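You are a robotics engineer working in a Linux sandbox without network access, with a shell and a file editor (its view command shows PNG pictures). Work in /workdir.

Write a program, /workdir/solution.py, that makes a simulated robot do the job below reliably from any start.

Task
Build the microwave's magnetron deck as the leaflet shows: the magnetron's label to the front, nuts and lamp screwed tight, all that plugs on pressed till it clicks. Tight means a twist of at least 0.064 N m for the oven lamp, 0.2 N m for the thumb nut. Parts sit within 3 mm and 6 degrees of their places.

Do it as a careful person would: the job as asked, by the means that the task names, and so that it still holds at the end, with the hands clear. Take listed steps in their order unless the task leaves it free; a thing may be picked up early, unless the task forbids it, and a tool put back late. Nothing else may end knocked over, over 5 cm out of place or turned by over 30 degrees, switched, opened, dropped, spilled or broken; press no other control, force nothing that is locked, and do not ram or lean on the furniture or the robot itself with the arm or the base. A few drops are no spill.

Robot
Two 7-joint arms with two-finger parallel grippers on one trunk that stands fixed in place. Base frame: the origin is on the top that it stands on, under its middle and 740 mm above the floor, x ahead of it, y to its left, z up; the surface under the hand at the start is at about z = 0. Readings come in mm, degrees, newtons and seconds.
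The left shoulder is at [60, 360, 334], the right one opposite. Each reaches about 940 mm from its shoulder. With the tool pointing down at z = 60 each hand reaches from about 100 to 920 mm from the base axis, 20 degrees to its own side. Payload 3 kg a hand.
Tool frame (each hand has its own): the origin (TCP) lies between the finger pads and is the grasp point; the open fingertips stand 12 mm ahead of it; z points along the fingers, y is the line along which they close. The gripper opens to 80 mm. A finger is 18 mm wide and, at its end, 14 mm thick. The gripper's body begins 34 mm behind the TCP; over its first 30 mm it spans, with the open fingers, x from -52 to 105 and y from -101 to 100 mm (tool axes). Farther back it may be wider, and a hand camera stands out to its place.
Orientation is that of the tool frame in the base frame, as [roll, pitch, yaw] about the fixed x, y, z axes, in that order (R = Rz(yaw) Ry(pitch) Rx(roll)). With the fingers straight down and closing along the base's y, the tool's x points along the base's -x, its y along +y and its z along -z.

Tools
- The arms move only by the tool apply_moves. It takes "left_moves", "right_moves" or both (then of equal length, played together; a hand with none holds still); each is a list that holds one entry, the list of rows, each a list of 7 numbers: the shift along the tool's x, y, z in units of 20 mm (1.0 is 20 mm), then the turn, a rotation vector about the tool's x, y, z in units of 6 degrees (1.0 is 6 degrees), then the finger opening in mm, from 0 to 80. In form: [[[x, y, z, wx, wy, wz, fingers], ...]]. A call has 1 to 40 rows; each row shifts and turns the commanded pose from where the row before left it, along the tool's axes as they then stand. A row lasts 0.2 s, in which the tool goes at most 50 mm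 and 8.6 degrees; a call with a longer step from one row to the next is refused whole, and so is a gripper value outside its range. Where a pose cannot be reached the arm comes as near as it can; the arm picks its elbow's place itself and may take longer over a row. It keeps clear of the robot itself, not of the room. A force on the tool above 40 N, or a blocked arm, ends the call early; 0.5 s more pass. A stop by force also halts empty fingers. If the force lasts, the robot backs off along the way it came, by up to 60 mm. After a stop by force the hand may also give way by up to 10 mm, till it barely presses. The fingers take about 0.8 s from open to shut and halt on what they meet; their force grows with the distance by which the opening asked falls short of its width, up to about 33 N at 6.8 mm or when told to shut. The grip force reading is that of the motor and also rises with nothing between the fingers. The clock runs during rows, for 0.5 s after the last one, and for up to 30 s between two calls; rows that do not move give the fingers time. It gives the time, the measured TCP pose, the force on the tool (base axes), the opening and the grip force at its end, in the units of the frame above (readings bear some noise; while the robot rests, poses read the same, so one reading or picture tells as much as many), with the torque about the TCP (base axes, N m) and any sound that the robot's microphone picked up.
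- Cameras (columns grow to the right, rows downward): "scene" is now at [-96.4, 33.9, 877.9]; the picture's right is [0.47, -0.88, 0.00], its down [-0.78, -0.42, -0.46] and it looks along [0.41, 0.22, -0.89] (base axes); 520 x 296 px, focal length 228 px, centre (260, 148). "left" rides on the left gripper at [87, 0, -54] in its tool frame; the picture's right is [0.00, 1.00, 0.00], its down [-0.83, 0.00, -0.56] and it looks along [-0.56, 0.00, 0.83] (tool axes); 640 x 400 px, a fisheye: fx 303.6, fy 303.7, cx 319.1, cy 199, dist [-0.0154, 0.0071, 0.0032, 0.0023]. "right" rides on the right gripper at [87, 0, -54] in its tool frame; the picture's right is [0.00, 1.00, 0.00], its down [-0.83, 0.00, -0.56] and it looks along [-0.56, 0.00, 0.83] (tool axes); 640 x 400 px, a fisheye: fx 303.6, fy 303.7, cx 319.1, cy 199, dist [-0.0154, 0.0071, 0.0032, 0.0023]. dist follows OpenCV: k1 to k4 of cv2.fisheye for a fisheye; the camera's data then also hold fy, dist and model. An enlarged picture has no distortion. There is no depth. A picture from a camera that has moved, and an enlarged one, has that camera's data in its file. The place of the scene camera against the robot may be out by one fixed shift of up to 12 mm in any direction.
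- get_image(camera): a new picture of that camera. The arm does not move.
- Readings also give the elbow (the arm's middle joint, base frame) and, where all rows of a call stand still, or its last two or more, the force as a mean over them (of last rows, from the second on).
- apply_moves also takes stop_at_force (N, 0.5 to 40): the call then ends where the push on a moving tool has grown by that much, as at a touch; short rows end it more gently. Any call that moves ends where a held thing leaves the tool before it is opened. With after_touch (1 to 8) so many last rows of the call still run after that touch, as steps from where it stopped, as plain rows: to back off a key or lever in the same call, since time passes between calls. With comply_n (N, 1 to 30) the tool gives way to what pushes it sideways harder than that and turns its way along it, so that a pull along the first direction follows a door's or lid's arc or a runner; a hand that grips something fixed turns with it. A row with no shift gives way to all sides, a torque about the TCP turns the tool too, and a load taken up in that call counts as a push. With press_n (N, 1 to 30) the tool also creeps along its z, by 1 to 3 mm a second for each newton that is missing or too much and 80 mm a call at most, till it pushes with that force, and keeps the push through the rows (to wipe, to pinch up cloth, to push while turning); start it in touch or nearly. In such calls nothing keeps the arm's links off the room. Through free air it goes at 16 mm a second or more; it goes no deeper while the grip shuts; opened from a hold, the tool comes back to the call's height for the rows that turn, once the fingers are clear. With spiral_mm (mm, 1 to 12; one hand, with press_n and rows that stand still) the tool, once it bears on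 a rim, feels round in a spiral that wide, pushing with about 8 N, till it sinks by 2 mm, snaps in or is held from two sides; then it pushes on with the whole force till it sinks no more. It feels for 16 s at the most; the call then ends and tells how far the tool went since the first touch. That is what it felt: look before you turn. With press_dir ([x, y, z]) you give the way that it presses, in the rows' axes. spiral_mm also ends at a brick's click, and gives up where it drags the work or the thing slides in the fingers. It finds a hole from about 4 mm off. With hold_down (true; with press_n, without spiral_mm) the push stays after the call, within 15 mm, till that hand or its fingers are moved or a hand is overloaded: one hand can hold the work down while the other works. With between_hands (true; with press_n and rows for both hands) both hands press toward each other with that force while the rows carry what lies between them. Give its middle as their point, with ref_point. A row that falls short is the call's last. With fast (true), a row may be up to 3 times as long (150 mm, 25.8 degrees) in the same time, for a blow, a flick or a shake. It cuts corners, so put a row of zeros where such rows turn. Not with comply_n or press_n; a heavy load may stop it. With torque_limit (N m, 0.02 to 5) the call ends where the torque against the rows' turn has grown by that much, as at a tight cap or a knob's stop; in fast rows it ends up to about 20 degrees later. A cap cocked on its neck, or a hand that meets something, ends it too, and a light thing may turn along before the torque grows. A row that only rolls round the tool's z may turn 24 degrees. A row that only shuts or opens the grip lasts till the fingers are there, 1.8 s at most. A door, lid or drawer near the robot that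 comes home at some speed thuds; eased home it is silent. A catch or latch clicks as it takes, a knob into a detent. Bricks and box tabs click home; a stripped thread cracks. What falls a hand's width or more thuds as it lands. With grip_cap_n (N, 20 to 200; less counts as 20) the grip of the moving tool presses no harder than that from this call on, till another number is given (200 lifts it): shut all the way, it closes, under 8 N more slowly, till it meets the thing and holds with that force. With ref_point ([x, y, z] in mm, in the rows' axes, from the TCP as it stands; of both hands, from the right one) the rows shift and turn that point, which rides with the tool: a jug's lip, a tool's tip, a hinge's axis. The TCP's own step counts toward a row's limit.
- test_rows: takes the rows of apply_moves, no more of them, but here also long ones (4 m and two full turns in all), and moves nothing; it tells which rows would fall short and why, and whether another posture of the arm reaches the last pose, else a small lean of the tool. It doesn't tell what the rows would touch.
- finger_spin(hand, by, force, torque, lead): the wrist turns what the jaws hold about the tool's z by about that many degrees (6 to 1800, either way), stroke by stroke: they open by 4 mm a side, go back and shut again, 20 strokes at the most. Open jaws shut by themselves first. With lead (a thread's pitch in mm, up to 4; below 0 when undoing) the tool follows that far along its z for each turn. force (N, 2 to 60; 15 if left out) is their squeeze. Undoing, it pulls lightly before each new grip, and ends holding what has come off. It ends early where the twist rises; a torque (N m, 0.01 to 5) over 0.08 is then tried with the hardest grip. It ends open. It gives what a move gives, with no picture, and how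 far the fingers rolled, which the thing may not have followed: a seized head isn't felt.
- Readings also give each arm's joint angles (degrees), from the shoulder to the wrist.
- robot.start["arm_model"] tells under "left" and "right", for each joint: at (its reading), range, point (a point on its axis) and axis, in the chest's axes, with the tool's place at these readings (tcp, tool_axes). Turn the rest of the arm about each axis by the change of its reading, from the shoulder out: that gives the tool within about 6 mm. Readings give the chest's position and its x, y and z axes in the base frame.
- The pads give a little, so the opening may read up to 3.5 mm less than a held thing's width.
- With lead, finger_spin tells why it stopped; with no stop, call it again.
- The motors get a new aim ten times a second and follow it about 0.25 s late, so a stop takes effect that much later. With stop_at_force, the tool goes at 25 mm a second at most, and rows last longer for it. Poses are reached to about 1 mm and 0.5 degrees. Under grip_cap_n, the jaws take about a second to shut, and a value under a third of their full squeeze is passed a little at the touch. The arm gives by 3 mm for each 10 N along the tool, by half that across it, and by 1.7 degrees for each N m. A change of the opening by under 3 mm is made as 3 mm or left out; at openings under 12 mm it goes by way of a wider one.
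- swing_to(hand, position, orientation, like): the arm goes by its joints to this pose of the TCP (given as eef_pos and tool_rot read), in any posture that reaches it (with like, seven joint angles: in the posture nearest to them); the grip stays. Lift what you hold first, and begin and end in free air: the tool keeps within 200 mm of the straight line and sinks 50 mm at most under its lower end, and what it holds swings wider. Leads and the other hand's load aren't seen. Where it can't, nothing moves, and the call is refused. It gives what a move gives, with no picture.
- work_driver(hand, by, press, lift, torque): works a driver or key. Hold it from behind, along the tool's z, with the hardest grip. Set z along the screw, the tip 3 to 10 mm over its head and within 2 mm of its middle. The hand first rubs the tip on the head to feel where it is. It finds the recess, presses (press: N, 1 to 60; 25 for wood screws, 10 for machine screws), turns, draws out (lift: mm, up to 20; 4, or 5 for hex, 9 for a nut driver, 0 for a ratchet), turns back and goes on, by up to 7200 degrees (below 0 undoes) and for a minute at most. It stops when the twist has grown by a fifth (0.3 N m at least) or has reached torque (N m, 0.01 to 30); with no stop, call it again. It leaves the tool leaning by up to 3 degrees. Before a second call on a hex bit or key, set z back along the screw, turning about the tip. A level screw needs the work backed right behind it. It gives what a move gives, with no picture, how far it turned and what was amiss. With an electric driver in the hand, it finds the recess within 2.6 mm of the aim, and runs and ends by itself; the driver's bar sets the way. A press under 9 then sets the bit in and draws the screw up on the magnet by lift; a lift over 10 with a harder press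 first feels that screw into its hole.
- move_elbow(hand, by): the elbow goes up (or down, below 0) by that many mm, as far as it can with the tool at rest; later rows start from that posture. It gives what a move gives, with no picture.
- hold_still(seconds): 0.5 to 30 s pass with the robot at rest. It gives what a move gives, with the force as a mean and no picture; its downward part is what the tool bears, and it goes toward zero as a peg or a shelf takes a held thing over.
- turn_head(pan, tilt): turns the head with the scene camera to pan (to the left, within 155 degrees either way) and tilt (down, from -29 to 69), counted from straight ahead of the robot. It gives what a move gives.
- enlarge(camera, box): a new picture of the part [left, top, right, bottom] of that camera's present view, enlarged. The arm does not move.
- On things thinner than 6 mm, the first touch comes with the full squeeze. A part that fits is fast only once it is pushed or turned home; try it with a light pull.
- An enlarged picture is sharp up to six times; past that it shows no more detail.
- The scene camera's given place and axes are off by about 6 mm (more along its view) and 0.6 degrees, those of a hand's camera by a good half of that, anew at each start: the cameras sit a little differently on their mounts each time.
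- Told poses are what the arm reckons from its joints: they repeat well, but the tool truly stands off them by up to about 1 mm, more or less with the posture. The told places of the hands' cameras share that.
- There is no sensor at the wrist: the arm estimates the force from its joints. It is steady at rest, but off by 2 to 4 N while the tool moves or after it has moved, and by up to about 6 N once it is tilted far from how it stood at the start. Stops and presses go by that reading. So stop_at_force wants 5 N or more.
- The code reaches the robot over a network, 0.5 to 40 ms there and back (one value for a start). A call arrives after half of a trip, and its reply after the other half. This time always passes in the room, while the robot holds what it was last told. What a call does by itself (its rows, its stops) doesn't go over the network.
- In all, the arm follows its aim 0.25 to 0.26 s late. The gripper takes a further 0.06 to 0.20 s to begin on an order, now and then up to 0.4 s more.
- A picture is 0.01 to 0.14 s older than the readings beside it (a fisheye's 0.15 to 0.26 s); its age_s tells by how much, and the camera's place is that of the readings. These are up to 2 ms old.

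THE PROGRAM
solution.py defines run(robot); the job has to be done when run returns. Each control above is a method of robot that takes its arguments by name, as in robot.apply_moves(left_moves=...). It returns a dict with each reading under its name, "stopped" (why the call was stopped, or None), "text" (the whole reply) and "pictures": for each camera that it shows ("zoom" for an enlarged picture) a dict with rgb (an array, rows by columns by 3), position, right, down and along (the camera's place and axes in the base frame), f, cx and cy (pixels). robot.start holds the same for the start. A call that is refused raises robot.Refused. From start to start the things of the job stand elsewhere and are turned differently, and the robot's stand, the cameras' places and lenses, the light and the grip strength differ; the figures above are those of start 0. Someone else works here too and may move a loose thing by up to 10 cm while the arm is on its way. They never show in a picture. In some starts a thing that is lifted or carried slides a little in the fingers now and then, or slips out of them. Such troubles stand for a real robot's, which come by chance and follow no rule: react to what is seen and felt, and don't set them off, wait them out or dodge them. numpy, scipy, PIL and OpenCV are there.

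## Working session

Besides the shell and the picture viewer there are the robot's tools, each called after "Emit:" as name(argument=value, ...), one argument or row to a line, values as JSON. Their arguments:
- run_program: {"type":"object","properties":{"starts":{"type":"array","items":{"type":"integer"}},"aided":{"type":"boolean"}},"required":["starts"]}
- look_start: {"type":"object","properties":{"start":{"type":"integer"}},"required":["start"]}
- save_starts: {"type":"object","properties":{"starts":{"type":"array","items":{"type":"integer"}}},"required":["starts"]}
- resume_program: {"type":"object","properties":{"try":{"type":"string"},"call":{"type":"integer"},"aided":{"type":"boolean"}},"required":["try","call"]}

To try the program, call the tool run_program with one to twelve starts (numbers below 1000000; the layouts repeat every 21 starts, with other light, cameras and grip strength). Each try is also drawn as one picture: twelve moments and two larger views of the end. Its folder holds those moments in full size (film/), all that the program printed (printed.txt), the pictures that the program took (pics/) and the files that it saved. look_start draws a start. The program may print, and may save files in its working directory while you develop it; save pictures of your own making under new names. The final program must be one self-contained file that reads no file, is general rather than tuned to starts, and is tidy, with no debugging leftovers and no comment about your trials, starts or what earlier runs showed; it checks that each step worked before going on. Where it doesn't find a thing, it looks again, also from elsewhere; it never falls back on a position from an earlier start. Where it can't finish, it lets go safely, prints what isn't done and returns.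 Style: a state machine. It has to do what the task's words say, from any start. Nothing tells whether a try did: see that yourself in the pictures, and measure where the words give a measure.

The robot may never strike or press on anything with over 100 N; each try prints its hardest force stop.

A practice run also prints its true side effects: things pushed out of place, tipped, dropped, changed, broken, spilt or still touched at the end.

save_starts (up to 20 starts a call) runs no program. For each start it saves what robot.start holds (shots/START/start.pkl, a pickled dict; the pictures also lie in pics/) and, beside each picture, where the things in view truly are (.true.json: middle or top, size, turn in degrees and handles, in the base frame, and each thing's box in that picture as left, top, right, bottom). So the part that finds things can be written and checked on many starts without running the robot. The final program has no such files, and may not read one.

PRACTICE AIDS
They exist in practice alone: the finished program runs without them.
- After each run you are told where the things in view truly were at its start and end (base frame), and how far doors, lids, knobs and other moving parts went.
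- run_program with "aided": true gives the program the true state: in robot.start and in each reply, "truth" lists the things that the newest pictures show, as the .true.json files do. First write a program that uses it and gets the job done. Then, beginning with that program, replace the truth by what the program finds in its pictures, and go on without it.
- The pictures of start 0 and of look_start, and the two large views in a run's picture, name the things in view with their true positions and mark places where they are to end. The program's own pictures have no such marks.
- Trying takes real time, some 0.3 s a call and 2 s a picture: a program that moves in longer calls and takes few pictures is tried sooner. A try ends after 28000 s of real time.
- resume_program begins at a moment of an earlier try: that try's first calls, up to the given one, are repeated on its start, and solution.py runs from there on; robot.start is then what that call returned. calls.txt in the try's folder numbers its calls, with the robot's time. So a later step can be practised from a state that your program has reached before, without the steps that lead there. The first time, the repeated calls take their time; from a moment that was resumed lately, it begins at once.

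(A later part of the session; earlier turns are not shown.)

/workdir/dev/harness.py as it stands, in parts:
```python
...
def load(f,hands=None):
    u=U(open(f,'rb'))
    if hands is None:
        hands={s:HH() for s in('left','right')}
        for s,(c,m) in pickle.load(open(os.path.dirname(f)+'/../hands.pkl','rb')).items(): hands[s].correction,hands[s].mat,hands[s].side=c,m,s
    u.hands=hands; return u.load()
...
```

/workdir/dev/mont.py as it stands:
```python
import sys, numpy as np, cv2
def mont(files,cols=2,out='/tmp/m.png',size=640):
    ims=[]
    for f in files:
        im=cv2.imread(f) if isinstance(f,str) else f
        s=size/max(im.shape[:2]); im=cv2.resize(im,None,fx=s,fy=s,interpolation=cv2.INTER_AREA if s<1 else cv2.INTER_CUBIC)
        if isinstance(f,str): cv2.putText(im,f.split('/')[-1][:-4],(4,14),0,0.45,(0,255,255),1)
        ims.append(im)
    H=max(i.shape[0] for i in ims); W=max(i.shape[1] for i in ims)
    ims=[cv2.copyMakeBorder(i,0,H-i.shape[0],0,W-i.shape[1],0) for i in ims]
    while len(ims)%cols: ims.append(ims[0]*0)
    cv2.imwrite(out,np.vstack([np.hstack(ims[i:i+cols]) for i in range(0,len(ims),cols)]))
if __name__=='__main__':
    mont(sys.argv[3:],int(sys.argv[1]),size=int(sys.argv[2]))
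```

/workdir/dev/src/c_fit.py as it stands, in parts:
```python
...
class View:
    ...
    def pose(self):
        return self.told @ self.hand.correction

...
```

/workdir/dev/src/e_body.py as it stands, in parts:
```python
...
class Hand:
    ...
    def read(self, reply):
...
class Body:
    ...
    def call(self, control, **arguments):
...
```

```bash
cd /workdir/dev; cat src/f_plan.py src/g_steps.py
```

```text
# ---------------------------------------------------------------------------
# Choosing how to hold a thing
# ---------------------------------------------------------------------------

LEANS = (0, 8, 16, 24, 32, 39, 45, 51, 58, 68, 80, 90, 105, 120, 135)
DEPTHS = (2, 5, 8, 11, 14, 17)
PAD = np.array(list(itertools.product(np.linspace(-8, 8, 9), [0], np.linspace(-5, 12, 18))))


@dataclass(eq=False)
class Grip:
    """`tool` is the tool's pose in the thing's frame."""
    tool: np.ndarray
    width: float
    lean: float


@dataclass(eq=False)
class Stance:
    """How a hand gets at a thing: from the posture `joints` in free air, along `way` to the tool's last pose.

    `at` is the thing's pose there, in that one of its like-looking turns to which the grip refers.
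    """
    hand: Hand
    joints: np.ndarray
    way: list
    opening: float
    at: np.ndarray


@cache
def grips_of(kind):
    """(cost, grip) for each way to hold a thing of this kind."""
    grips, signs = [], BOTH if kind.fold == 1 else (1,)
    for (middle, axis, width, cost), sign, depth in itertools.product(kind.grips, signs, DEPTHS):
        upright = frame(middle, np.column_stack([np.cross(sign * axis, -Z), sign * axis, -Z]))
        for lean in {side * degrees for degrees in LEANS for side in BOTH}:
            tool = upright @ turn(Y, lean) @ shift(z=-depth)
            covered = (kind.shape.distance(move(tool, PAD + Y * (width / 2 - 1)), 2) < 0).mean()
            if covered > 0.2 or depth <= 11:
                grips.append((cost + (depth / 8) ** 2 + abs(lean) / 25, Grip(tool, width, lean)))
    return grips


class Site:
    """A thing in one pose, and the ways in which the hands can get at it there.

    `rise` is how far the thing must go straight up to come free; `slant` is the sine by which the pads may lean.
    """

    def __init__(self, body, thing, pose, rise, slant=0.1):
        self.body, self.kind, self.rise, self.slant = body, thing.kind, rise, slant
        if self.kind.fold == ROUND:
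            pose = level(pose, self.kind.axis)
        self.poses = pose @ self.kind.turns
        self.others = [other for other in body.things if other is not thing]
        self.here = Thing(self.kind, pose)
        self.spot = Spot(self.others + [self.here], self.here.middle)
        self.around = Spot(self.others, self.here.middle)
        self.stance = cache(self.stance)
        self.clear_turns = cache(self.clear_turns)

    def clear_turns(self, grip):
        """The thing's turns in which the gripper is about level, points down, and has no corner in anything."""
        tools = self.poses @ grip.tool
        turns = np.flatnonzero((tools[:, 2, 2] < -0.1) & (np.abs(tools[:, 2, 1]) < self.slant))
        corners = gripper_corners(grip.width)[:40:2] @ tools[turns, :3, :3].swapaxes(1, 2) + tools[turns, None, :3, 3]
        return turns[self.spot.distance(corners.reshape(-1, 3)).reshape(-1, 20).min(1) > 0] if len(turns) else turns

    def options(self, grip, hand):
        """(first cost, pose of the thing) for each turn in which this hand may be able to apply the grip."""
        poses = self.poses[self.clear_turns(grip)]
        tools = poses @ grip.tool
        wrists = np.linalg.norm(tools[:, :3, 3] - tools[:, :3, 2] * REACH - hand.arm.shoulder, axis=1)
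        outward = unit((self.here.middle - hand.arm.shoulder) * [1, 1, 0])
        costs = 2 * (1 + tools[:, 2, 2]) + 12 * tools[:, 2, 1] ** 2 + 0.2 * (1 + tools[:, :3, 0] @ outward)
        return [(cost, pose) for cost, pose, wrist in zip(costs, poses, wrists) if 120 < wrist < 805]

    def tightness(self, pose, opening, width):
        """The cost of the gripper's being close to things, or None if it touches them."""
        fingers, rest = self.spot.clearance(pose, opening)
        if fingers < 0.6 or rest < 2.5:
            return None
        fingers = min(fingers, self.around.clearance(pose, width)[0])
        return None if fingers < 0.6 else 1.5 * np.exp((0.6 - fingers) / 1.5) + 3 * np.exp((2.5 - rest) / 3)

    def stance(self, grip, hand):
        """The best (cost, stance) for this grip and hand, or None."""
        other = self.body.other(hand)
        load = move(inv(grip.tool), self.kind.shape.outline)
        room = cache(lambda: Room(self.others + [self.here], hand.arm, other.arm.balls(PARKED), load))

        def rate(at):
            pose = at @ grip.tool
            for extra, spare in ((0, 14), (0.8, 9), (2, 5)):
                opening = min(WIDE, grip.width + spare)
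                tight = self.tightness(pose, opening, grip.width)
                if tight is None:
                    continue
                postures = hand.arm.postures(pose, 4)
                costs = hand.arm.strain(postures) + np.abs(postures - hand.joints).mean(1) / 120
                for k in np.argsort(costs)[:7:3]:
                    if room().clearance(postures[k], with_hand=False)[0] > 8:
                        found = self.way_out(pose, opening, load, postures[k], room())
                        if found:
                            return extra + tight + costs[k] + found[0], Stance(hand, *found[1:], opening, at)
                return None
            return None

        return cheapest(self.options(grip, hand), rate, 1.5)

    def way_out(self, pose, opening, load, joints, room):
        """Cost, posture in free air, and the way from there to the pose; or None."""
        free = frame(unit(Z - pose[2, 1] * pose[:3, 1]) * self.rise) @ pose
        if any(min(self.spot.clearance(blend(pose, free, share), opening)) < 0.6 for share in (0.3, 0.6, 1)):
            return None
        backward = unit(-pose[:3, 2] * [1, 1, 0] - 0.01 * X)
        for aside in (0 * X, 60 * backward, -45 * X, 120 * backward, 60 * Y, -60 * Y):
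            corner, posture = frame(aside) @ free, joints
            tops = [shift(z=height) @ corner for height in range(30, 200, 30)]
            for pose_on in [blend(free, corner, 0.5), corner][:2 * int(aside.any())] + tops:
                if min(*self.spot.clearance(pose_on, opening), self.around.distance(move(pose_on, load)).min()) < 2:
                    break
                before, posture = posture, room.arm.nearest(pose_on, posture)
                if posture is None or np.abs(posture - before).max() > 40:
                    break
                if pose_on[2, 3] > corner[2, 3] + 1 and room.clearance(posture)[0] > MARGIN - 4:
                    return (np.linalg.norm(aside) / 40 + 0.5 * room.arm.strain(posture), posture,
                            [pose_on, *[corner][:int(aside.any())], free, pose])
        return None


def level(pose, axis):
    """A round thing's pose, turned about its axis till one of its other axes is level."""
    along = pose[:3, :3] @ axis
    sideways = unit(np.cross(Z if abs(along[2]) < 0.999 else X, along))
    return frame(pose[:3, 3], np.column_stack([along, sideways, np.cross(along, sideways)] if axis is X
                                              else [np.cross(sideways, along), sideways, along]))


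def best_grip(sites, hands, penalty=lambda grip, hand: 0):
    """The cheapest (cost, (grip, stances)) with which one hand can hold the thing at all of the sites, or None."""
    options = []
    for (cost, grip), hand in itertools.product(grips_of(sites[0].kind), hands):
        firsts = [min((first for first, _ in site.options(grip, hand)), default=None) for site in sites]
        if None not in firsts:
            options.append((cost + sum(firsts) + penalty(grip, hand), (grip, hand, sum(firsts))))

    def rate(option):
        grip, hand, counted = option
        found = []
        for site in sites:
            found.append(site.stance(grip, hand))
            if not found[-1]:
                return None
        return sum(cost for cost, _ in found) - counted, (grip, [stance for _, stance in found])

    return cheapest(options, rate, 2.5 * len(sites))


def free_places(body, thing, count=8):
    """Places on the table with much room around them, and far apart."""
    places = np.array(list(itertools.product(range(130, 620, 20), range(-800, 801, 20), [0.0])))
    room = np.min([box_distance(np.abs(move(inv(other.pose @ pose), places + [0, 0, 8])) - half)
                   for other in body.things if other is not thing for pose, half in other.kind.shape.blocks], axis=0)
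    reaches = np.sort([np.linalg.norm((places - hand.arm.shoulder)[:, :2], axis=1) for hand in body.hands], axis=0)
    room -= thing.kind.shape.radius
    worth = np.where((room > 8) & body.on_table(places, 120), np.minimum(room, 110) + 50 * (reaches[1] < 680), -np.inf)
    worth -= np.maximum(np.abs(reaches[0] - 450) - 100, 0) / 3 + np.linalg.norm(places - thing.middle, axis=1) / 20
    chosen = []
    while len(chosen) < count and np.isfinite(worth.max()):
        chosen.append(places[worth.argmax()])
        worth[np.linalg.norm(places - chosen[-1], axis=1) < 110] = -np.inf
    return chosen


def stopover(body, thing, source, goal):
    """A grip, and its stances, by which to lay the thing down where it can be taken up again as the goal wants it.

    If there is no such place, the thing is laid on another side, from which there may be.
    """
    kind = thing.kind
    downs = sorted(kind.downs, key=lambda down: angle(kind.nearest(kind.resting(down), thing.pose)[2, :3], thing.pose[2, :3]))
    downs = [down for down in downs if kind.stands(down)]
    places, plans, others = free_places(body, thing), [], []
    for place, yaw in itertools.product(places, body.random.permutation(np.arange(0, 360, 45))):
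        for down in downs[:2]:
            if yaw >= kind.period(down):
                continue
            site = Site(body, thing, frame(place) @ turn(Z, yaw) @ kind.resting(down), 15)
            onward = best_grip([goal, site], body.hands)
            there = (onward or not others and down is not downs[0]) and best_grip([source, site], body.hands)
            if there:
                (plans if onward else others).append((there[0] + (onward[0] if onward else 0), there[1]))
        if len(plans) >= 3:
            break
    return min(plans or others, key=lambda plan: plan[0], default=None)


# ---------------------------------------------------------------------------
# The leaflet's steps
# ---------------------------------------------------------------------------

@dataclass(eq=False)
class Step:
    """A part goes on its base at `seat` (in the base's frame); they first meet with the part `entry` mm higher.

    press: the push in N that makes it click home.  twist: the torque in N m to which it is screwed.
    """
    kind: Kind
    base: Kind
    seat: np.ndarray
    entry: float
    press: float = 0.0
    twist: float = 0.0
    start: float = 0.0
    part: Thing = None
    done: bool = False


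def leaflet_steps():
    return [*[Step(GROMMET, DECK, shift(65, 68 * side, 12), 32) for side in BOTH],
            Step(GASKET, DECK, shift(-110, 0, 36), 3.2),
            Step(MAGNETRON, DECK, shift(-110, 0, 40.5), 21),
            Step(MOTOR, DECK, shift(65, 0, 24), 20),
            *[Step(NUT, DECK, shift(-110, 75 * side, 43.1), 15.5, twist=0.2, start=10) for side in BOTH],
            *[Step(NUT, DECK, shift(65, 68 * side, 27.8), 16.2, twist=0.2, start=10) for side in BOTH],
            Step(LID, MAGNETRON, shift(-19, 0, 75.7), 8, press=20),
            Step(CUTOUT, MAGNETRON, shift(30, 0, 53), 5.6, press=20),
            Step(DUCT, DECK, shift(-18, 0, 12), 15, press=20),
            Step(WHEEL, MOTOR, shift(0, 0, 39.8), 14, press=20),
            Step(RELAY, DECK, shift(165, -5, 24), 8, press=20),
            Step(FUSE, DECK, shift(165, -66, 21.4), 9, press=20),
            Step(CAPACITOR, DECK, shift(165, 60, 12), 22, press=20),
            Step(BOOT, CAPACITOR, shift(0, 0, 79.4), 10, press=20),
            Step(LAMP, DECK, shift(-190, -50, 14), 18, twist=0.064)]
```

```bash
cd /workdir/dev; cat src/h_job.py harness.py lib.py ck.py sv.py tplan.py; cat ../solution.py
```

```text
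# ---------------------------------------------------------------------------
# The job, as a state machine: each state returns the next
# ---------------------------------------------------------------------------

SURVEY_SPOTS = ((470, 700), (170, 700), (470, 380), (190, 380), (190, 70), (470, 70), (470, -240), (190, -240),
                (170, -560), (470, -560))
PARTS = {MAGNETRON: 1, MOTOR: 1, DUCT: 1, LID: 1, WHEEL: 1, CAPACITOR: 1, RELAY: 1, GASKET: 1, BOOT: 1, LAMP: 1,
         CUTOUT: 1, FUSE: 1, NUT: 4, GROMMET: 2}
TOUCH = 8.0


def from_above(slant, avoided=()):
    """Rates directions to look from: best at this slant, and well away from those already used."""
    return lambda direction: (abs(angle(direction, Z) - slant) / 13
                              + sum(max(0, 55 - angle(direction, used)) / 10 for used in avoided))


def around(centre, radius):
    return centre + radius * np.vstack([X, -X, Y, -Y, Z, -Z])


class Job:
    def __init__(self, robot):
        self.body = Body(robot)
        self.steps = leaflet_steps()
        self.step = self.part = self.hand = self.grip = self.source = self.goal = None
        self.direct = True
        self.views = []
        self.last_seen = None

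    def run(self):
        state = self.rise
        while state:
            try:
                state = state()
            except Setback as setback:
                state = self.after(setback)

    def after(self, setback):
        print('SETBACK', setback)
        raise setback

    # -- What is where

    def others(self, *left_out):
        return [thing for thing in self.body.things if thing not in left_out and thing.kind is not UNKNOWN]

    def base(self, step):
        return self.body.known(step.base)[0]

    def seat(self, step):
        return self.base(step).pose @ step.seat

    def loose(self, kind):
        fitted = [step.part for step in self.steps]
        return [thing for thing in self.body.known(kind) if thing not in fitted]

    def look_round(self, points, distance, count, slant=35, border=0):
        """Pictures of the points from several sides."""
        views = []
        for _ in range(count):
            used = [view.pose[:3, 3] - points.mean(0) for view in views]
            views.append(self.body.look(points, distance, from_above(slant, used), border=border))
        return views

    def take_stock(self, views, kinds):
        """Adds the things of these kinds that are missing and show in the views."""
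        body = self.body
        for kind in kinds:
            missing = PARTS.get(kind, 1) - len(body.known(kind))
            if missing > 0:
                body.things += [thing for _, thing in detect(kind, views, self.others(), body.on_table, missing)]

    # -- States: getting to know the table

    def rise(self):
        """Lifts both hands over everything that may stand on the table."""
        body = self.body
        for hand in body.hands:
            x, _, z = hand.pose[:3, 3]
            body.glide(hand, shift(z=420 - z) @ hand.pose, shift(min(0, 480 - x), 0, 430 - z) @ hand.pose)
        body.things = [Thing(MAST, np.eye(4)), Thing(UNKNOWN, np.eye(4)), Thing(WALL, shift(680) @ turn(Z, -90)),
                       *[Thing(LEAFLET, shift(470, y) @ turn(Z, -90)) for y in (-100, 300)]]
        return self.survey

    def survey(self):
        """Looks over the table, sets the cameras right by the deck, and finds all things."""
        body = self.body
        views = [body.look(grid(3, 63) + [x, y, 5], 500, from_above(0)) for x, y in SURVEY_SPOTS]
        fingers = []
        for hand in body.hands:
            if all(view.hand is not hand for view in views):
                views.append(body.look(grid(3, 63) + [300, 0, 5], 500, from_above(0), [hand]))
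            tips = move(hand.pose, list(itertools.product((-9, 9), (-55, 55), (-6, 12))))
            fingers.append(body.picture(hand, tips, 0.03))
            hand.mat = np.median([mat for view in views if view.hand is hand
                                  for mat in [mat_colour(view.rgb)] if mat is not None], axis=0)
        known = body.known(MAST)
        found = guesses(DECK, [Evidence(view, DECK, known) for view in views], lambda place: 50 < place[0] < 520)
        if not found:
            raise Setback('the deck is not to be seen')
        overhead = best_views(found[0][1], views, known, 4)
        deck, _ = calibrate(fingers + overhead, found[0][1], known, narrowing(20, 4))
        close = []
        for hand in body.hands[::1 if body.active is body.hands[0] else -1]:
            used = []
            for x in (-110, 110, 0):
                points = move(deck.pose, grid(1, 100) + [x, 0, 45])
                close.append(body.look(points, 340, from_above(35, used), [hand]))
                used.append(close[-1].pose[:3, 3] - points.mean(0))
        for reaches in (narrowing(9, 3), narrowing(2.5, 0.7)):
            deck, agreed = calibrate(fingers + overhead + close, deck, known, reaches)
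        if agreed < 0.35:
            raise Setback('the deck is not made out')
        _, leaflet = find_leaflet(views, known + [deck], deck)
        body.things = known + [deck, leaflet, Thing(WALL, leaflet.pose @ shift(y=207))]
        views += close
        self.take_stock(views, [NUT_TRAY])
        for _ in LONG_TRAYS:
            found = [entry for kind in LONG_TRAYS if not body.known(kind)
                     for entry in detect(kind, views, self.others(), body.on_table, yaws=np.arange(-126, -53, 12.0))]
            body.things += [max(found, key=lambda entry: entry[0])[1]] if found else []
        self.take_stock(views, [*PARTS, STAND])
        return self.choose

    def choose(self):
        """Turns to the first step that is not done, and to a part for it."""
        self.step = next((step for step in self.steps if not step.done), None)
        if self.step is None:
            return self.finish
        parts = self.loose(self.step.kind)
        if not parts:
            return self.search
        seat = self.seat(self.step)[:3, 3]
        self.part = min(parts, key=lambda part: np.linalg.norm(part.middle - seat))
        return self.study

    def study(self):
        """Takes a close look at the part from two sides."""
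        part, body = self.part, self.body
        radius = part.kind.shape.radius
        self.views = self.look_round(move(part.pose, part.kind.shape.outline), 200 + radius, 2, border=0.1 + 12 / radius)
        found = detect(part.kind, self.views, self.others(part), lambda place: np.linalg.norm(place - part.middle) < radius + 30,
                       finest=0.9, hints=[part])
        if not found:
            body.things.remove(part)
            self.last_seen = part.middle
            return self.search
        print('  study %.2f' % found[0][0], np.round(part.kind.misfit(part.pose, found[0][1].pose), 1), part.middle.round())
        part.pose = found[0][1].pose
        sunk = part.kind.shape.lowest(part.pose)
        part.pose = shift(z=max(0, -sunk)) @ part.pose
        return self.plan

    def search(self):
        raise Setback('search')

    # -- States: taking a part to its seat

    def plan(self):
        """Chooses the hand and the grip; if none serves at both ends, a place to lay the part down on the way."""
        body, part, step = self.body, self.part, self.step
        source = Site(body, part, part.pose, 20, 0.55)
        goal = Site(body, part, shift(z=step.start) @ self.seat(step), step.entry - step.start + 6)
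        plan = best_grip([source, goal], body.hands)
        self.direct = plan is not None
        plan = plan or stopover(body, part, source, goal)
        if plan is None:
            raise Setback(f'no way to take up the {part.kind.name}')
        self.grip, (self.source, self.goal) = plan[1]
        self.hand = self.source.hand
        print('  plan %.1f' % plan[0], self.hand.side, 'lean', self.grip.lean, 'width', self.grip.width, 'direct', self.direct)
        return self.pick

    def track(self, thing, view, reach):
        """The thing's pose by this new view and the earlier ones, or None if it is not where it was."""
        others = self.others(thing)
        alone, sightings = refine(thing, [view], others, narrowing(reach, 0.9), 1.5, 3)
        seen = agreement(sightings)
        self.views.append(view)
        found, sightings = refine(alone, self.views, others, (1.5, 1, 0.7), 1.5, 3)
        print('  track %.2f %.2f' % (seen, agreement(sightings)), (found.middle - thing.middle).round(2), np.round(thing.kind.misfit(found.pose, thing.pose), 1))
        return found.pose if seen > 0.25 else None

    def pick(self):
        """Goes down to the part, looking on the way, grips it and lifts it."""
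        body, hand, part, stance = self.body, self.hand, self.part, self.source
        body.travel(hand, stance.joints)
        body.open_to(hand, stance.opening)
        at = stance.at
        for stretch in ([], stance.way[1:-1]):
            offset = frame(at[:3, 3] - stance.at[:3, 3])
            if stretch:
                body.feel(hand, *[offset @ pose for pose in stretch])
            view = body.picture(hand, move(part.pose, part.kind.shape.corners), 0.3, slop=0.1)
            pose = self.track(part, view, 3.5)
            if pose is None:
                body.glide(hand, *stance.way[-2::-1][:len(stretch) + 1] if stretch else [stance.way[0]])
                return self.study
            part.pose, at = pose, part.kind.nearest(pose, at)
        tool = at @ self.grip.tool
        lift = stance.way[-2] @ inv(stance.way[-1])
        body.feel(hand, lift @ tool, tool)
        body.open_to(hand, 0)
        print('  gripped %.1f of %.1f' % (hand.opening, self.grip.width), np.round(gap(hand.pose, tool), 2))
        if abs(hand.opening + 1 - self.grip.width) > 4.5:
            raise Setback('the grip missed')
        hand.load, hand.hold = part, inv(hand.pose) @ at
        body.glide(hand, lift @ tool, step=5)
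        body.glide(hand, *stance.way[-3::-1], step=15)
        return self.aim if self.direct else self.set_down

    def sight_load(self, views, base=None):
        """Finds how the part lies in the fingers and, in the same views, where its base is."""
        hand, part = self.hand, self.part
        middle = frame(move(hand.hold, part.kind.shape.centre))
        slip, others = Play((1.0, 0.4, 0.7), (1.5, 5, 1.5)), self.others(part, base)
        held = [Sighting(view, part.kind.shape, [inv(view.pose) @ view.cover[0].pose, slip, hand.hold], (), view.cover[1])
                for view in views[-1:]]
        agreed = adjust(held, narrowing(2.5, 0.6))
        print('  in hand %.2f' % agreed, slip.offset().round(2))
        hand.hold = slip.pose @ hand.hold
        part.pose = hand.pose @ hand.hold
        if base:
            found, sightings = refine(base, views, others, narrowing(2.5, 0.6), 1.0, 0.2 if base.kind is DECK else 1)
            print('  base %.2f' % agreement(sightings), (move(found.pose @ self.step.seat, 0 * X) - self.seat(self.step)[:3, 3]).round(2), rotvec(found.pose @ inv(base.pose)).round(2))
            return found.pose

    def aim(self):
        """Carries the part over its seat and lines it up by sight."""
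        body, hand, part, step, stance = self.body, self.hand, self.part, self.step, self.goal
        body.travel(hand, stance.joints)
        views, at = [], shift(z=-step.start) @ stance.at
        for stretch in ([], stance.way[1:-2] + [None]):
            if stretch:
                body.feel(hand, *stretch[:-1], shift(z=step.entry + 5) @ at @ inv(hand.hold))
            seat = move(at, part.kind.shape.corners)
            points = np.vstack([move(part.pose, part.kind.shape.corners), seat, around(at[:3, 3], 25)])
            views.append(body.picture(hand, points, 0.1, slop=0.1))
            at = part.kind.nearest(self.sight_load(views, self.base(step)) @ step.seat, at)
        self.target = at
        return self.insert

    def height(self):
        """How far the part in the hand is over its seat."""
        return float(self.part.pose[2, 3] - self.target[2, 3])

    def insert(self):
        """Lowers the part onto its seat."""
        body, hand, step = self.body, self.hand, self.step
        tool = self.target @ inv(hand.hold)
        body.glide(hand, shift(z=step.entry + 3) @ tool, step=2, degrees=1)
        body.stay(hand, 2)
        print('  off', (hand.pose[:3, 3] - tool[:3, 3]).round(2), rotvec(hand.pose @ inv(tool)).round(2))
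        reply = body.glide(hand, shift(z=-2) @ tool, step=1.2, stop_at_force=TOUCH)
        print('  down to %.1f' % self.height(), reply['stopped'], hand.force.round(1), reply.get('sound'))
        if self.height() > 1 or step.press:
            down = (-Z @ hand.pose[:3, :3]).tolist()
            reply = body.stay(hand, 6, press_n=step.press or 12, press_dir=down)
            print('  pressed to %.1f' % self.height(), reply['stopped'], hand.force.round(1), reply.get('sound'))
        return self.let_go

    def let_go(self):
        body, hand, stance = self.body, self.hand, self.goal
        body.open_to(hand, stance.opening)
        hand.load = None
        body.glide(hand, shift(z=stance.way[-2][2, 3] - hand.pose[2, 3]) @ hand.pose, step=5)
        self.views = [body.picture(hand, move(self.part.pose, self.part.kind.shape.corners), 0.4, slop=0.1)]
        body.glide(hand, *stance.way[-3::-1], step=15)
        return self.check if self.direct else self.study

    def set_down(self):
        """Lays the part on the table."""
        body, hand, stance = self.body, self.hand, self.goal
        body.travel(hand, stance.joints)
        self.sight_load([body.picture(hand, move(self.part.pose, self.part.kind.shape.corners), 0.2)])
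        tool = stance.at @ inv(hand.hold)
        body.feel(hand, *stance.way[1:-2], shift(z=6) @ tool)
        body.glide(hand, shift(z=-1) @ tool, step=1.2, stop_at_force=6)
        return self.let_go

    def check(self):
        body, hand, part, step = self.body, self.hand, self.part, self.step
        points = np.vstack([move(part.pose, part.kind.shape.corners), around(part.middle, 40)])
        self.views.append(body.picture(hand, points, 0.2, slop=0.1))
        found, sightings = refine(part, self.views, self.others(part), narrowing(3, 0.7), 2, 3)
        base, _ = refine(self.base(step), self.views, self.others(self.base(step)), narrowing(2.5, 0.6), 1.0, 0.2)
        relative = inv(base.pose @ step.seat) @ found.pose
        relative = part.kind.nearest(relative, np.eye(4))
        print('  check %.2f' % agreement(sightings), relative[:3, 3].round(1), rotvec(relative).round(1))
        part.pose = self.seat(step) @ relative
        step.part, step.done = part, True
        return self.choose

    def finish(self):
        return None


def run(robot):
    Job(robot).run()
"""dev wrapper: logs, checkpoints (ck/NN.pkl at each choose), pictures with overlays; resumes by time_s"""
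import sys,time,pickle,os,glob,traceback,json
import lib
from lib import *
KINDS={k.name:k for k in vars(lib).values() if isinstance(k,Kind)}; KINDS.update({k.name:k for k in TRAYS})
class P(pickle.Pickler):
    def persistent_id(s,o):
        if isinstance(o,Kind): return ('f',[k for k in np.arange(0,810)/10 if False] or float(o.shape.solids[0].points[:,1].max()*-2)) if o.name=='fingers' else ('k',o.name)
        if isinstance(o,Hand): return ('h',o.side)
class U(pickle.Unpickler):
    def persistent_load(s,p): return KINDS[p[1]] if p[0]=='k' else fingers_at(round(p[1],1)) if p[0]=='f' else s.hands[p[1]]
def dump(o,f):
    with open(f,'wb') as h: P(h).dump(o)
class HH: pass
def load(f,hands=None):
    u=U(open(f,'rb'))
    if hands is None:
        hands={s:HH() for s in('left','right')}
        for s,(c,m) in pickle.load(open(os.path.dirname(f)+'/../hands.pkl','rb')).items(): hands[s].correction,hands[s].mat,hands[s].side=c,m,s
    u.hands=hands; return u.load()
class Stop(Exception): pass
def drive(robot,stop=lambda job,state:False,patch=None,resume=None):
    out=sys.stdout; sys.stdout=open('log.txt','w',buffering=1); os.makedirs('ck',exist_ok=True); os.makedirs('v',exist_ok=True)
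    np.set_printoptions(suppress=True,linewidth=200)
    t=robot.start['time_s']; saved=None
    if t>0:
        fs=[f for f in sorted(glob.glob('/workdir/runs/*/ck/*_%.2f.pkl'%t)) if not resume or resume in f]
        st=pickle.load(open('/workdir/shots/1/start.pkl','rb')); robot_start=dict(robot.start); 
        lens=pickle.load(open(os.path.dirname(fs[-1])+'/../lens.pkl','rb')); robot_start.update(lens)
        class R:
            start=robot_start
            def __getattr__(s,n): return getattr(robot,n)
        job=Job(R()); b=job.body; saved=load(fs[-1],{h.side:h for h in b.hands}); print('resumed',fs[-1])
        for h in b.hands: vars(h).update(saved['hands'][h.side])
        b.things,b.active=saved['things'],saved['active']; fresh=job.steps; vars(job).update(saved['job'])
        for a,n in zip(job.steps,fresh):
            for k,v in vars(n).items():
                if k not in('part','done','tries') or not hasattr(a,k): setattr(a,k,v)
    else:
        job=Job(robot); b=job.body; lens=dict(arm_model=robot.start['arm_model'],pictures={s:{k:robot.start['pictures'][s][k] for k in('f','cx','cy')} for s in('left','right')})
    pickle.dump(lens,open('lens.pkl','wb'))
    call=b.call; clock=[t,0]; texts=open('texts.txt','w',buffering=1)
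    def c(n,**k):
        r=call(n,**k); clock[0]=r.get('time_s',clock[0]); b.reply=r
        extra=[l for l in r['text'].split('\n') if not l.startswith(('left_','right_','time_s','chest','head','truth'))]
        texts.write('%.2f %s %s | %s\n'%(clock[0],n,{a:v for a,v in k.items() if 'moves' not in a and a not in('position','orientation','like')},' / '.join(extra)[:400]))
        return r
    b.call=c; pic=b.picture
    def p(*a,**k):
        v=pic(*a,**k); clock[1]+=1; print('  [v%d]'%clock[1],end=''); dump((v,[Thing(x.kind,x.pose) for x in b.things if x is not v.hand.load]),'v/%d.pkl'%clock[1]); return v
    b.picture=p
    if patch: patch(job)
    state=getattr(job,saved['state']) if saved else job.rise; t0=time.time(); n=0
    try:
        while state:
            name=state.__name__; n+=1; i=job.steps.index(job.step) if job.step else -1
            pickle.dump({h.side:(h.correction,h.mat) for h in b.hands},open('hands.pkl','wb'))
            if name not in('rise','survey'):
                dump(dict(state=name,things=b.things,active=b.active,job={k:v for k,v in vars(job).items() if k!='body'}|({'views':[]} if name in('choose','study') else {}),hands={h.side:{k:getattr(h,k) for k in('correction','mat','asked','load','hold')} for h in b.hands}),'ck/%03d_%s_%.2f.pkl'%(n,name,clock[0]))
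            if name!='choose': print('%s %d %s t=%.2f real %.0f cpu %.0f'%(name,i,job.step.kind.name if job.step else '',clock[0],time.time()-t0,time.process_time()))
            if stop(job,name): break
            try: state=state()
            except Setback as e: state=job.after(e)
    except Exception: traceback.print_exc(file=sys.stdout)
    print('end t=%.2f real %.0f cpu %.0f'%(clock[0],time.time()-t0,time.process_time()))
    sys.stdout=out; return job
"""loads all pieces of the solution into this module (with true file names in tracebacks)"""
import os,glob as _g
os.environ.setdefault('OMP_NUM_THREADS','1'); os.environ.setdefault('OPENBLAS_NUM_THREADS','1')
for _f in sorted(_g.glob('/workdir/dev/src/*.py')): exec(compile(open(_f).read(),_f,'exec'))
"""ck.py RUN [state]: call numbers for checkpoints"""
import sys,glob,os
run=glob.glob('/workdir/runs/'+sys.argv[1]+'*')[0]; calls=[l.split() for l in open(run+'/calls.txt') if l[0].isdigit()]
heads={}
for l in open(run+'/log.txt'):
    if ' t=' in l and not l.startswith('end'): heads[l.split(' t=')[1].split()[0]]=' '.join(l.split(']')[-1].split()[1:3])
print(os.path.basename(run),end=': ')
for f in sorted(glob.glob(run+'/ck/*.pkl')):
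    n,*s,t=os.path.basename(f)[:-4].split('_'); s='_'.join(s)
    if s in (sys.argv[2:] or ['choose']): print(s,heads.get(t,''),'->',max([int(c[0]) for c in calls if abs(float(c[1])-float(t))<0.06],default=None),end='; ')
print()
"""sv.py RUN [-s size] [-c cols] [-r] N N.. : pictures of a run with the model overlaid (-r raw)"""
import sys,glob
from harness import *
from data import overlay,mont
a=sys.argv[1:]; run=glob.glob('/workdir/runs/'+a.pop(0)+'*')[0]; size,cols,raw=450,4,False; ims=[]
while a:
    x=a.pop(0)
    if x=='-s': size=int(a.pop(0))
    elif x=='-c': cols=int(a.pop(0))
    elif x=='-r': raw=not raw
    else:
        v,things=load(f'{run}/v/{x}.pkl'); things=[t for t in things if t.kind not in(UNKNOWN,WALL,MAST)]
        im=overlay(v,[] if raw else things+v.cover,None,size,others=things); cv2.putText(im,x,(4,16),0,.6,(0,255,255),2); ims.append(im)
mont(ims,min(cols,len(ims)),size=size)
from data import *
from fake import Fake
import sys
K={k.name:k for k in list(NAMES.values())+list(TRAYS)+[LEAFLET,MAST]}
for k in map(int,sys.argv[1:]):
    b=Body(Fake(k)); b.things=[Thing(K[n],p) for n,p in pickle.load(open(f'world{k}.pkl','rb'))]
    for h in b.hands: h.joints=PARKED
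    b.things.append(Thing(WALL,[t for t in b.things if t.kind is LEAFLET][0].pose@shift(y=205)))
    for t in b.things:
        if t.kind.grips:
            low=t.kind.shape.lowest(t.pose)
            if low<0: t.pose=shift(z=-low)@t.pose
    done=[]; out=[]
    for st in leaflet_steps():
        t0=time.time(); th=[t for t in b.things if t.kind is st.kind and t not in done][0]; base=[t for t in b.things if t.kind is st.base][0]
        seat=base.pose@st.seat; A,B=Site(b,th,th.pose,20,.55),Site(b,th,shift(z=10*(st.kind is NUT))@seat,st.entry+6); r=best_grip([A,B],b.hands)
        if r: c,(g,(p,q))=r; time.time()-t0>2 and out.append('%s %.0f %s a%d w%d%s%s'%(st.kind.name[:4],c,p.hand.side[0],g.lean,g.width,' back' if len(p.way)>3 else '',' [%.0fs]'%(time.time()-t0) if time.time()-t0>2 else ''))
        else: out.append('%s NONE(%d%d) [%.0fs]'%(st.kind.name[:4],bool(best_grip([A],b.hands)),bool(best_grip([B],b.hands)),time.time()-t0)); r=best_grip([B],b.hands) and stopover(b,th,A,B); out.append('  -> %s [%.0fs]'%(r and (round(r[0]),r[1][0].lean,r[1][1][1].at[:3,3].round()),time.time()-t0))
        th.pose=seat; done.append(th)
    print(k,'; '.join(out),flush=True)
import sys; sys.path.insert(0,'/workdir/dev')
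import harness
def run(robot): harness.drive(robot,lambda j,s:s=='study' and j.steps.index(j.step)==6)
```

```bash
cd /workdir; cat runs/011_start1/log.txt | tail -40; tail -25 runs/011_start1/texts.txt | cut -c1-330; tail -8 runs/011_start1/calls.txt | cut -c1-400; ls start0/pics; ls runs/009_start8 | head -30
```

```text
  [v24]  in hand 0.36 [-0.03 -0.09  0.02  0.06 -0.06  0.02]
  base 0.73 [ 0.43 -0.43 -0.03] [-0.01  0.06  0.01]
insert 0 grommet t=149.90 real 178 cpu 24
  off [-0.33  0.28 35.02] [ 0.34 -0.19  0.08]
  down to 0.5 stopped in row 31 (left hand): the force on the tool changed by as much as was asked; the commanded pose now lies on the row's line, as far along as the tool got [ 0.9 -1.3 -1.1] None
let_go 0 grommet t=158.70 real 191 cpu 24
  [v25]check 0 grommet t=164.00 real 197 cpu 24
  [v26]  check 0.79 [ 0.8 -0.  -0.2] [ 0.1 -0.5  0. ]
study 1 grommet t=165.00 real 199 cpu 24
  [v27]SETBACK swing_to was refused: it found no way there; nothing moved
Traceback (most recent call last):
  File "/workdir/dev/harness.py", line 63, in drive
    except Setback as e: state=job.after(e)
                               ~~~~~~~~~^^^
  File "/workdir/dev/src/h_job.py", line 41, in after
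    raise setback
  File "/workdir/dev/harness.py", line 62, in drive
    try: state=state()
               ~~~~~^^
  File "/workdir/dev/src/h_job.py", line 142, in study
    self.views = self.look_round(move(part.pose, part.kind.shape.outline), 200 + radius, 2, border=0.1 + 12 / radius)
                 ~~~~~~~~~~~~~~~^^^^^^^^^^^^^^^^^^^^^^^^^^^^^^^^^^^^^^^^^^^^^^^^^^^^^^^^^^^^^^^^^^^^^^^^^^^^^^^^^^^^^
  File "/workdir/dev/src/h_job.py", line 63, in look_round
    views.append(self.body.look(points, distance, from_above(slant, used), border=border))
                 ~~~~~~~~~~~~~~^^^^^^^^^^^^^^^^^^^^^^^^^^^^^^^^^^^^^^^^^^^^^^^^^^^^^^^^^^
  File "/workdir/dev/src/e_body.py", line 196, in look
    self.travel(hand, joints)
    ~~~~~~~~~~~^^^^^^^^^^^^^^
  File "/workdir/dev/src/e_body.py", line 98, in travel
    self.swing(hand, goal, self.room(hand))
    ~~~~~~~~~~^^^^^^^^^^^^^^^^^^^^^^^^^^^^^
  File "/workdir/dev/src/e_body.py", line 108, in swing
    reply = self.call('swing_to', hand=hand.side, position=pose[:3, 3].tolist(), like=joints.tolist(),
  File "/workdir/dev/harness.py", line 44, in c
    r=call(n,**k); clock[0]=r.get('time_s',clock[0]); b.reply=r
  File "/workdir/dev/src/e_body.py", line 65, in call
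    raise Setback(f'{control} was refused: {refusal}') from None
lib.Setback: swing_to was refused: it found no way there; nothing moved
end t=170.50 real 209 cpu 27
139.00 apply_moves {'stop_at_force': 10} | left joints allow a turn about the tool's z of: [230.0, -170.0]
140.30 apply_moves {} | left joints allow a turn about the tool's z of: [230.0, -170.0]
141.80 apply_moves {} | left joints allow a turn about the tool's z of: [230.0, -170.0]
143.30 apply_moves {} | left joints allow a turn about the tool's z of: [230.0, -140.0]
145.00 swing_to {'hand': 'left'} | 
146.00 swing_to {'hand': 'left'} | 
147.00 hold_still {'seconds': 0.5} | 
147.00 enlarge {'camera': 'left', 'box': [206, 136, 428, 358]} | 2.46 times; it has an f, cx and cy of its own
148.90 apply_moves {'stop_at_force': 10} | left joints allow a turn about the tool's z of: [230.0, -190.0]
149.90 hold_still {'seconds': 0.5} | 
149.90 enlarge {'camera': 'left', 'box': [227, 173, 409, 355]} | 3.08 times; it has an f, cx and cy of its own
150.90 apply_moves {} | left joints allow a turn about the tool's z of: [230.0, -190.0]
151.80 apply_moves {} | left joints allow a turn about the tool's z of: [230.0, -190.0]
158.70 apply_moves {'stop_at_force': 8.0} | left joints allow a turn about the tool's z of: [230.0, -190.0] / stopped in row 31 (left hand): the force on the tool changed by as much as was asked; the commanded pose now lies on the row's line, as far along as the tool got
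159.80 apply_moves {} | left joints allow a turn about the tool's z of: [230.0, -190.0]
161.90 apply_moves {} | left joints allow a turn about the tool's z of: [230.0, -190.0]
162.90 hold_still {'seconds': 0.5} | 
162.90 enlarge {'camera': 'left', 'box': [262, 187, 372, 297]} | 5.54 times; it has an f, cx and cy of its own
164.00 apply_moves {} | left joints allow a turn about the tool's z of: [230.0, -140.0]
165.00 hold_still {'seconds': 0.5} | 
165.00 enlarge {'camera': 'left', 'box': [215, 91, 423, 299]} | 2.81 times; it has an f, cx and cy of its own
168.00 swing_to {'hand': 'left'} | 
169.50 apply_moves {} | left joints allow a turn about the tool's z of: [220.0, -190.0]
170.50 hold_still {'seconds': 0.5} | 
170.50 enlarge {'camera': 'left', 'box': [263, 105, 373, 215]} | 5.56 times; it has an f, cx and cy of its own
102 162.9 s enlarge
103 164.0 s apply_moves
104 165.0 s hold_still
105 165.0 s enlarge
106 168.0 s swing_to
107 169.5 s apply_moves
108 170.5 s hold_still
109 170.5 s enlarge
000_left.json
000_left.png
000_right.json
000_right.png
000_scene.json
000_scene.png
A_-110_50.pkl
A_-110_50.png
A_110_50.pkl
A_110_50.png
A_180_50.pkl
A_180_50.png
A_180_85.pkl
A_180_85.png
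B_-110_50.pkl
B_-110_50.png
B_110_50.pkl
B_110_50.png
B_180_50.pkl
B_180_50.png
B_180_85.pkl
B_180_85.png
L1left.pkl
L1left.png
L1right.pkl
L1right.png
L2left.pkl
L2left.png
L2right.pkl
L2right.png
M_-110_50.pkl
M_-110_50.png
M_110_50.pkl
M_110_50.png
M_180_85.pkl
M_180_85.png
```

View /workdir/start0/pics/000_scene.png

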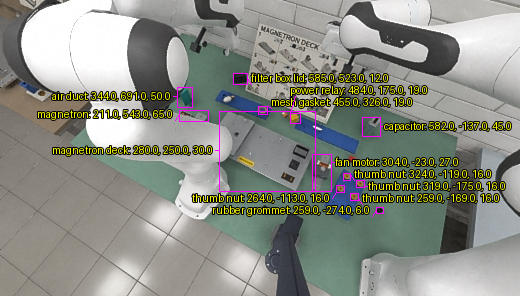

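```bash
cd /workdir; ls runs/008_start2 runs/009_start8 | tr '\n' ' '; ls /tmp/*.png | tr '\n' ' '; cat dev/data.py dev/fake.py
```

```text
runs/008_start2: calls.txt deck_left_0_-100_40.pkl deck_left_0_-100_40.png deck_left_0_-45_55.pkl deck_left_0_-45_55.png deck_left_0_0_45.pkl deck_left_0_0_45.png deck_left_0_180_89.pkl deck_left_0_180_89.png deck_left_0_45_55.pkl deck_left_0_45_55.png deck_left_1_-45_55.pkl deck_left_1_-45_55.png deck_left_1_0_45.pkl deck_left_1_0_45.png deck_left_1_180_89.pkl deck_left_1_180_89.png deck_left_1_45_55.pkl deck_left_1_45_55.png deck_left_2_-45_55.pkl deck_left_2_-45_55.png deck_left_2_0_45.pkl deck_left_2_0_45.png deck_left_2_100_40.pkl deck_left_2_100_40.png deck_left_2_180_89.pkl deck_left_2_180_89.png deck_left_2_45_55.pkl deck_left_2_45_55.png deck_left_3_180_89.pkl deck_left_3_180_89.png deck_right_0_0_45.pkl deck_right_0_0_45.png deck_right_0_180_89.pkl deck_right_0_180_89.png deck_right_1_0_45.pkl deck_right_1_0_45.png deck_right_1_180_89.pkl deck_right_1_180_89.png deck_right_2_0_45.pkl deck_right_2_0_45.png deck_right_2_100_40.pkl deck_right_2_100_40.png deck_right_2_180_89.pkl deck_right_2_180_89.png deck_right_3_180_89.pkl deck_right_3_180_89.png early_left_0_-100_40.pkl early_left_0_-100_40.png early_left_0_-45_55.pkl early_left_0_-45_55.png early_left_0_0_45.pkl early_left_0_0_45.png early_left_0_180_89.pkl early_left_0_180_89.png early_left_0_45_55.pkl early_left_0_45_55.png film film.png log.txt own_left_0.pkl own_left_0.png own_left_20.pkl own_left_20.png own_left_40.pkl own_left_40.png own_left_80.pkl own_left_80.png own_right_0.pkl own_right_0.png own_right_20.pkl own_right_20.png own_right_40.pkl own_right_40.png own_right_80.pkl own_right_80.png pics printed.txt solution.py  runs/009_start8: A_-110_50.pkl A_-110_50.png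 A_110_50.pkl A_110_50.png A_180_50.pkl A_180_50.png A_180_85.pkl A_180_85.png B_-110_50.pkl B_-110_50.png B_110_50.pkl B_110_50.png B_180_50.pkl B_180_50.png B_180_85.pkl B_180_85.png L1left.pkl L1left.png L1right.pkl L1right.png L2left.pkl L2left.png L2right.pkl L2right.png M_-110_50.pkl M_-110_50.png M_110_50.pkl M_110_50.png M_180_85.pkl M_180_85.png N_-110_50.pkl N_-110_50.png N_110_50.pkl N_110_50.png N_180_85.pkl N_180_85.png calls.txt film film.png mastleft.pkl mastleft.png mastright.pkl mastright.png pics printed.txt solution.py /tmp/a.png /tmp/m.png /tmp/m2.png from lib import *
import pickle,glob,time,json
from mont import mont
NAMES={'magnetron deck':DECK,'mesh gasket':GASKET,'magnetron':MAGNETRON,'fan motor':MOTOR,'air duct':DUCT,'capacitor':CAPACITOR,'rubber grommet':GROMMET,'thumb nut':NUT,'thermal cutout':CUTOUT,'filter box lid':LID,'blower wheel':WHEEL,'cartridge fuse':FUSE,'power relay':RELAY,'terminal boot':BOOT,'oven lamp':LAMP}
class H:
    def __init__(s,side): s.side=side; s.correction=np.eye(4); s.cast=None
def survey(k):
    d=pickle.load(open(sorted(glob.glob(f'/workdir/runs/*_start{k}/survey.pkl'))[-1],'rb')); hs={s:H(s) for s in('left','right')}; V=[]
    for o in d['views']:
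        v=View(o['pic'],hs[o['side']]); v.cover=[Thing(fingers_at(round(o['opening'],1)),o['tool'])]; v.balls=o['balls']; v.tag=o['tag']; V.append(v)
    return V,hs,[t for t in d['truth'] if t['name'] in NAMES]
def from_truth(t):
    k=NAMES[t['name']]; return Thing(k,frame(t['centre'])@turn(Z,t['yaw'])@frame(-k.shape.centre))
def overlay(v,things,crop=None,size=640,color=(255,0,255),others=()):
    im=v.rgb[...,::-1].copy(); A=np.array([[size/640,0,0],[0,size/640,0.]])
    if crop is not None:
        c=v.project(crop.middle); r=1.35*crop.kind.shape.radius*v.f/np.linalg.norm(crop.middle-v.pose[:3,3]); k=size/2/r; A=np.array([[k,0,size/2-k*c[0]],[0,k,size/2-k*c[1]]])
    im=cv2.warpAffine(im,A,(size,size),flags=cv2.INTER_CUBIC)
    for t in things:
        s=Sighting(v,t.kind.shape,[inv(v.pose)@t.pose],[o for o in others if o is not t],own=t); s.search(1)
        for q in s.pixels*A[0,0]+A[:,2]: cv2.circle(im,tuple((q*16).astype(int)),8,color,-1,cv2.LINE_AA,4)
    return im
"""a robot without physics, to try planners offline"""
import pickle,numpy as np,json
from lib import *
class Fake:
    class Refused(Exception): pass
    def __init__(s,k):
        s.start=pickle.load(open(f'/workdir/shots/{k}/start.pkl','rb')); s.st={k:v for k,v in s.start.items() if k not in('pictures','arm_model')}; s.n=0
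        d=json.load(open(f'/workdir/shots/{k}/pics/000_scene.true.json')); s.st['truth']=d['things'] if isinstance(d,dict) else d
    def swing_to(s,hand,position,orientation,like):
        s.st[hand+'_eef_pos']=position; s.st[hand+'_tool_rot']=orientation; s.st[hand+'_joint angles']=like; s.n+=1; return s.st
    def hold_still(s,seconds): return s.st
    def apply_moves(s,**k): return s.st
    def enlarge(s,camera,box):
        T=frame(s.st[camera+'_eef_pos'],Rotation.from_euler('xyz',s.st[camera+'_tool_rot'],degrees=True).as_matrix())@CAMERA
        return dict(s.st,pictures=dict(zoom=dict(rgb=np.zeros((640,640,3),np.uint8),position=T[:3,3],right=T[:3,0],down=T[:3,1],along=T[:3,2],f=600,cx=320,cy=320)))
```

```bash
cd /workdir; python3 dev/mont.py 2 640 runs/009_start8/L1left.png runs/009_start8/L1right.png && echo ok
```

```text
ok
```

View /tmp/m.png

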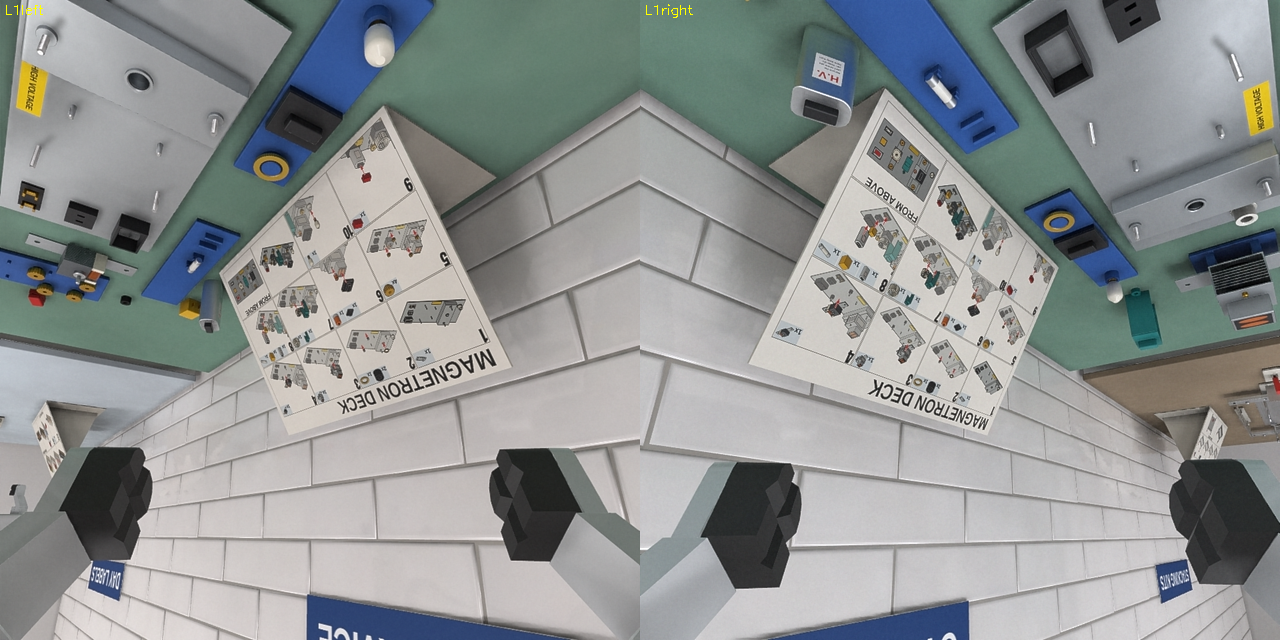

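```bash
cd /workdir/dev; python3 - <<'E'
import re
s=open('harness.py').read()
s=s.replace("""        r=call(n,**k); clock[0]""","""        try: r=call(n,**k)
        except Setback as e:
            texts.write('REFUSED %s %s %s\\n'%(n,k,e)); print('  REFUSED',n,e,*([np.round(k['like']),'from',np.round([h for h in b.hands if h.side==k['hand']][0].joints),np.round(k['position']),np.round([h for h in b.hands if h.side==k['hand']][0].pose[:3,3])] if n=='swing_to' else [])); raise
        clock[0]""")
s=s.replace("if not l.startswith(('left_','right_','time_s','chest','head','truth'))]","if not l.startswith(('left_','right_','time_s','chest','head','truth','left joints allow','right joints allow'))]")
open('harness.py','w').write(s)
E
python3 - <<'E'
import pickle
s=pickle.load(open('/workdir/shots/1/start.pkl','rb')); print(s.keys()); print(s['arm_model']['left']['range'], s['arm_model']['right']['range'])
E
```

```text
dict_keys(['stopped', 'text', 'time_s', 'left_eef_pos', 'left_tool_rot', 'left_force', 'left_torque', 'left_opening', 'left_gripper_force', 'left_joint angles', 'left_elbow', 'right_eef_pos', 'right_tool_rot', 'right_force', 'right_torque', 'right_opening', 'right_gripper_force', 'right_joint angles', 'right_elbow', 'chest position', 'chest axes', 'head pan, tilt', 'pictures', 'arm_model'])
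[[-164.0, 164.0], [-99.0, 99.0], [-164.0, 164.0], [6.0, 174.0], [-164.0, 164.0], [-33.0, 179.0], [-209.0, 119.0]] [[-164.0, 164.0], [-99.0, 99.0], [-164.0, 164.0], [6.0, 174.0], [-164.0, 164.0], [-33.0, 179.0], [-209.0, 119.0]]
```

Emit:
resume_program(
  try="011_start1",
  call=105,
  aided=true,
)

```text
start 1: the program ran to its end; ended at 172 s after 5 calls; force stops 0; side effects: none; picture: runs/012_start1/film.png
truly, at the start (base frame, mm): magnetron deck middle [310.0, 58.0, 30.0], turned -94.0 degrees; mesh gasket middle [478.0, 170.0, 19.0], turned -90.0 degrees; magnetron middle [237.0, 381.0, 54.0], turned 84.0 degrees; fan motor middle [321.0, -233.0, 27.0], turned -89.0 degrees; air duct middle [376.0, 514.0, 50.0], turned -159.0 degrees; capacitor middle [572.0, -273.0, 45.0], turned -161.0 degrees; thumb nut middle [259.0, -324.0, 16.0], turned -94.0 degrees; thumb nut middle [236.0, -378.0, 16.0], turned -124.0 degrees; thumb nut middle [318.0, -328.0, 16.0], turned -94.0 degrees; thumb nut middle [314.0, -384.0, 16.0], turned -94.0 degrees; thermal cutout middle [556.0, 458.0, 10.0], turned -16.0 degrees; filter box lid middle [478.0, 245.0, 20.0], turned -90.0 degrees; cartridge fuse middle [479.0, -135.0, 21.0], turned -90.0 degrees; power relay middle [491.0, -185.0, 22.0], turned 37.0 degrees; terminal boot middle [472.0, 24.0, 10.0], turned 83.0 degrees; oven lamp middle [461.0, 345.0, 20.0], turned -62.0 degrees
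truly, at the end (base frame, mm): magnetron deck middle [310.0, 58.0, 30.0], turned -94.0 degrees; mesh gasket middle [478.0, 170.0, 19.0], turned -90.0 degrees; magnetron middle [237.0, 381.0, 54.0], turned 84.0 degrees; fan motor middle [321.0, -233.0, 27.0], turned -89.0 degrees; air duct middle [376.0, 514.0, 50.0], turned -159.0 degrees; capacitor middle [572.0, -273.0, 45.0], turned -161.0 degrees; rubber grommet middle [82.0, -165.0, 6.0], turned -154.0 degrees; thumb nut middle [259.0, -324.0, 16.0], turned -94.0 degrees; thumb nut middle [236.0, -378.0, 16.0], turned -124.0 degrees; thermal cutout middle [556.0, 458.0, 10.0], turned -16.0 degrees; filter box lid middle [478.0, 245.0, 20.0], turned -90.0 degrees; cartridge fuse middle [479.0, -135.0, 21.0], turned -90.0 degrees; power relay middle [491.0, -185.0, 22.0], turned 37.0 degrees; terminal boot middle [472.0, 24.0, 10.0], turned 83.0 degrees; oven lamp middle [461.0, 345.0, 20.0], turned -62.0 degrees; parts board middle [257.0, -352.0, 7.0], turned -94.0 degrees
```

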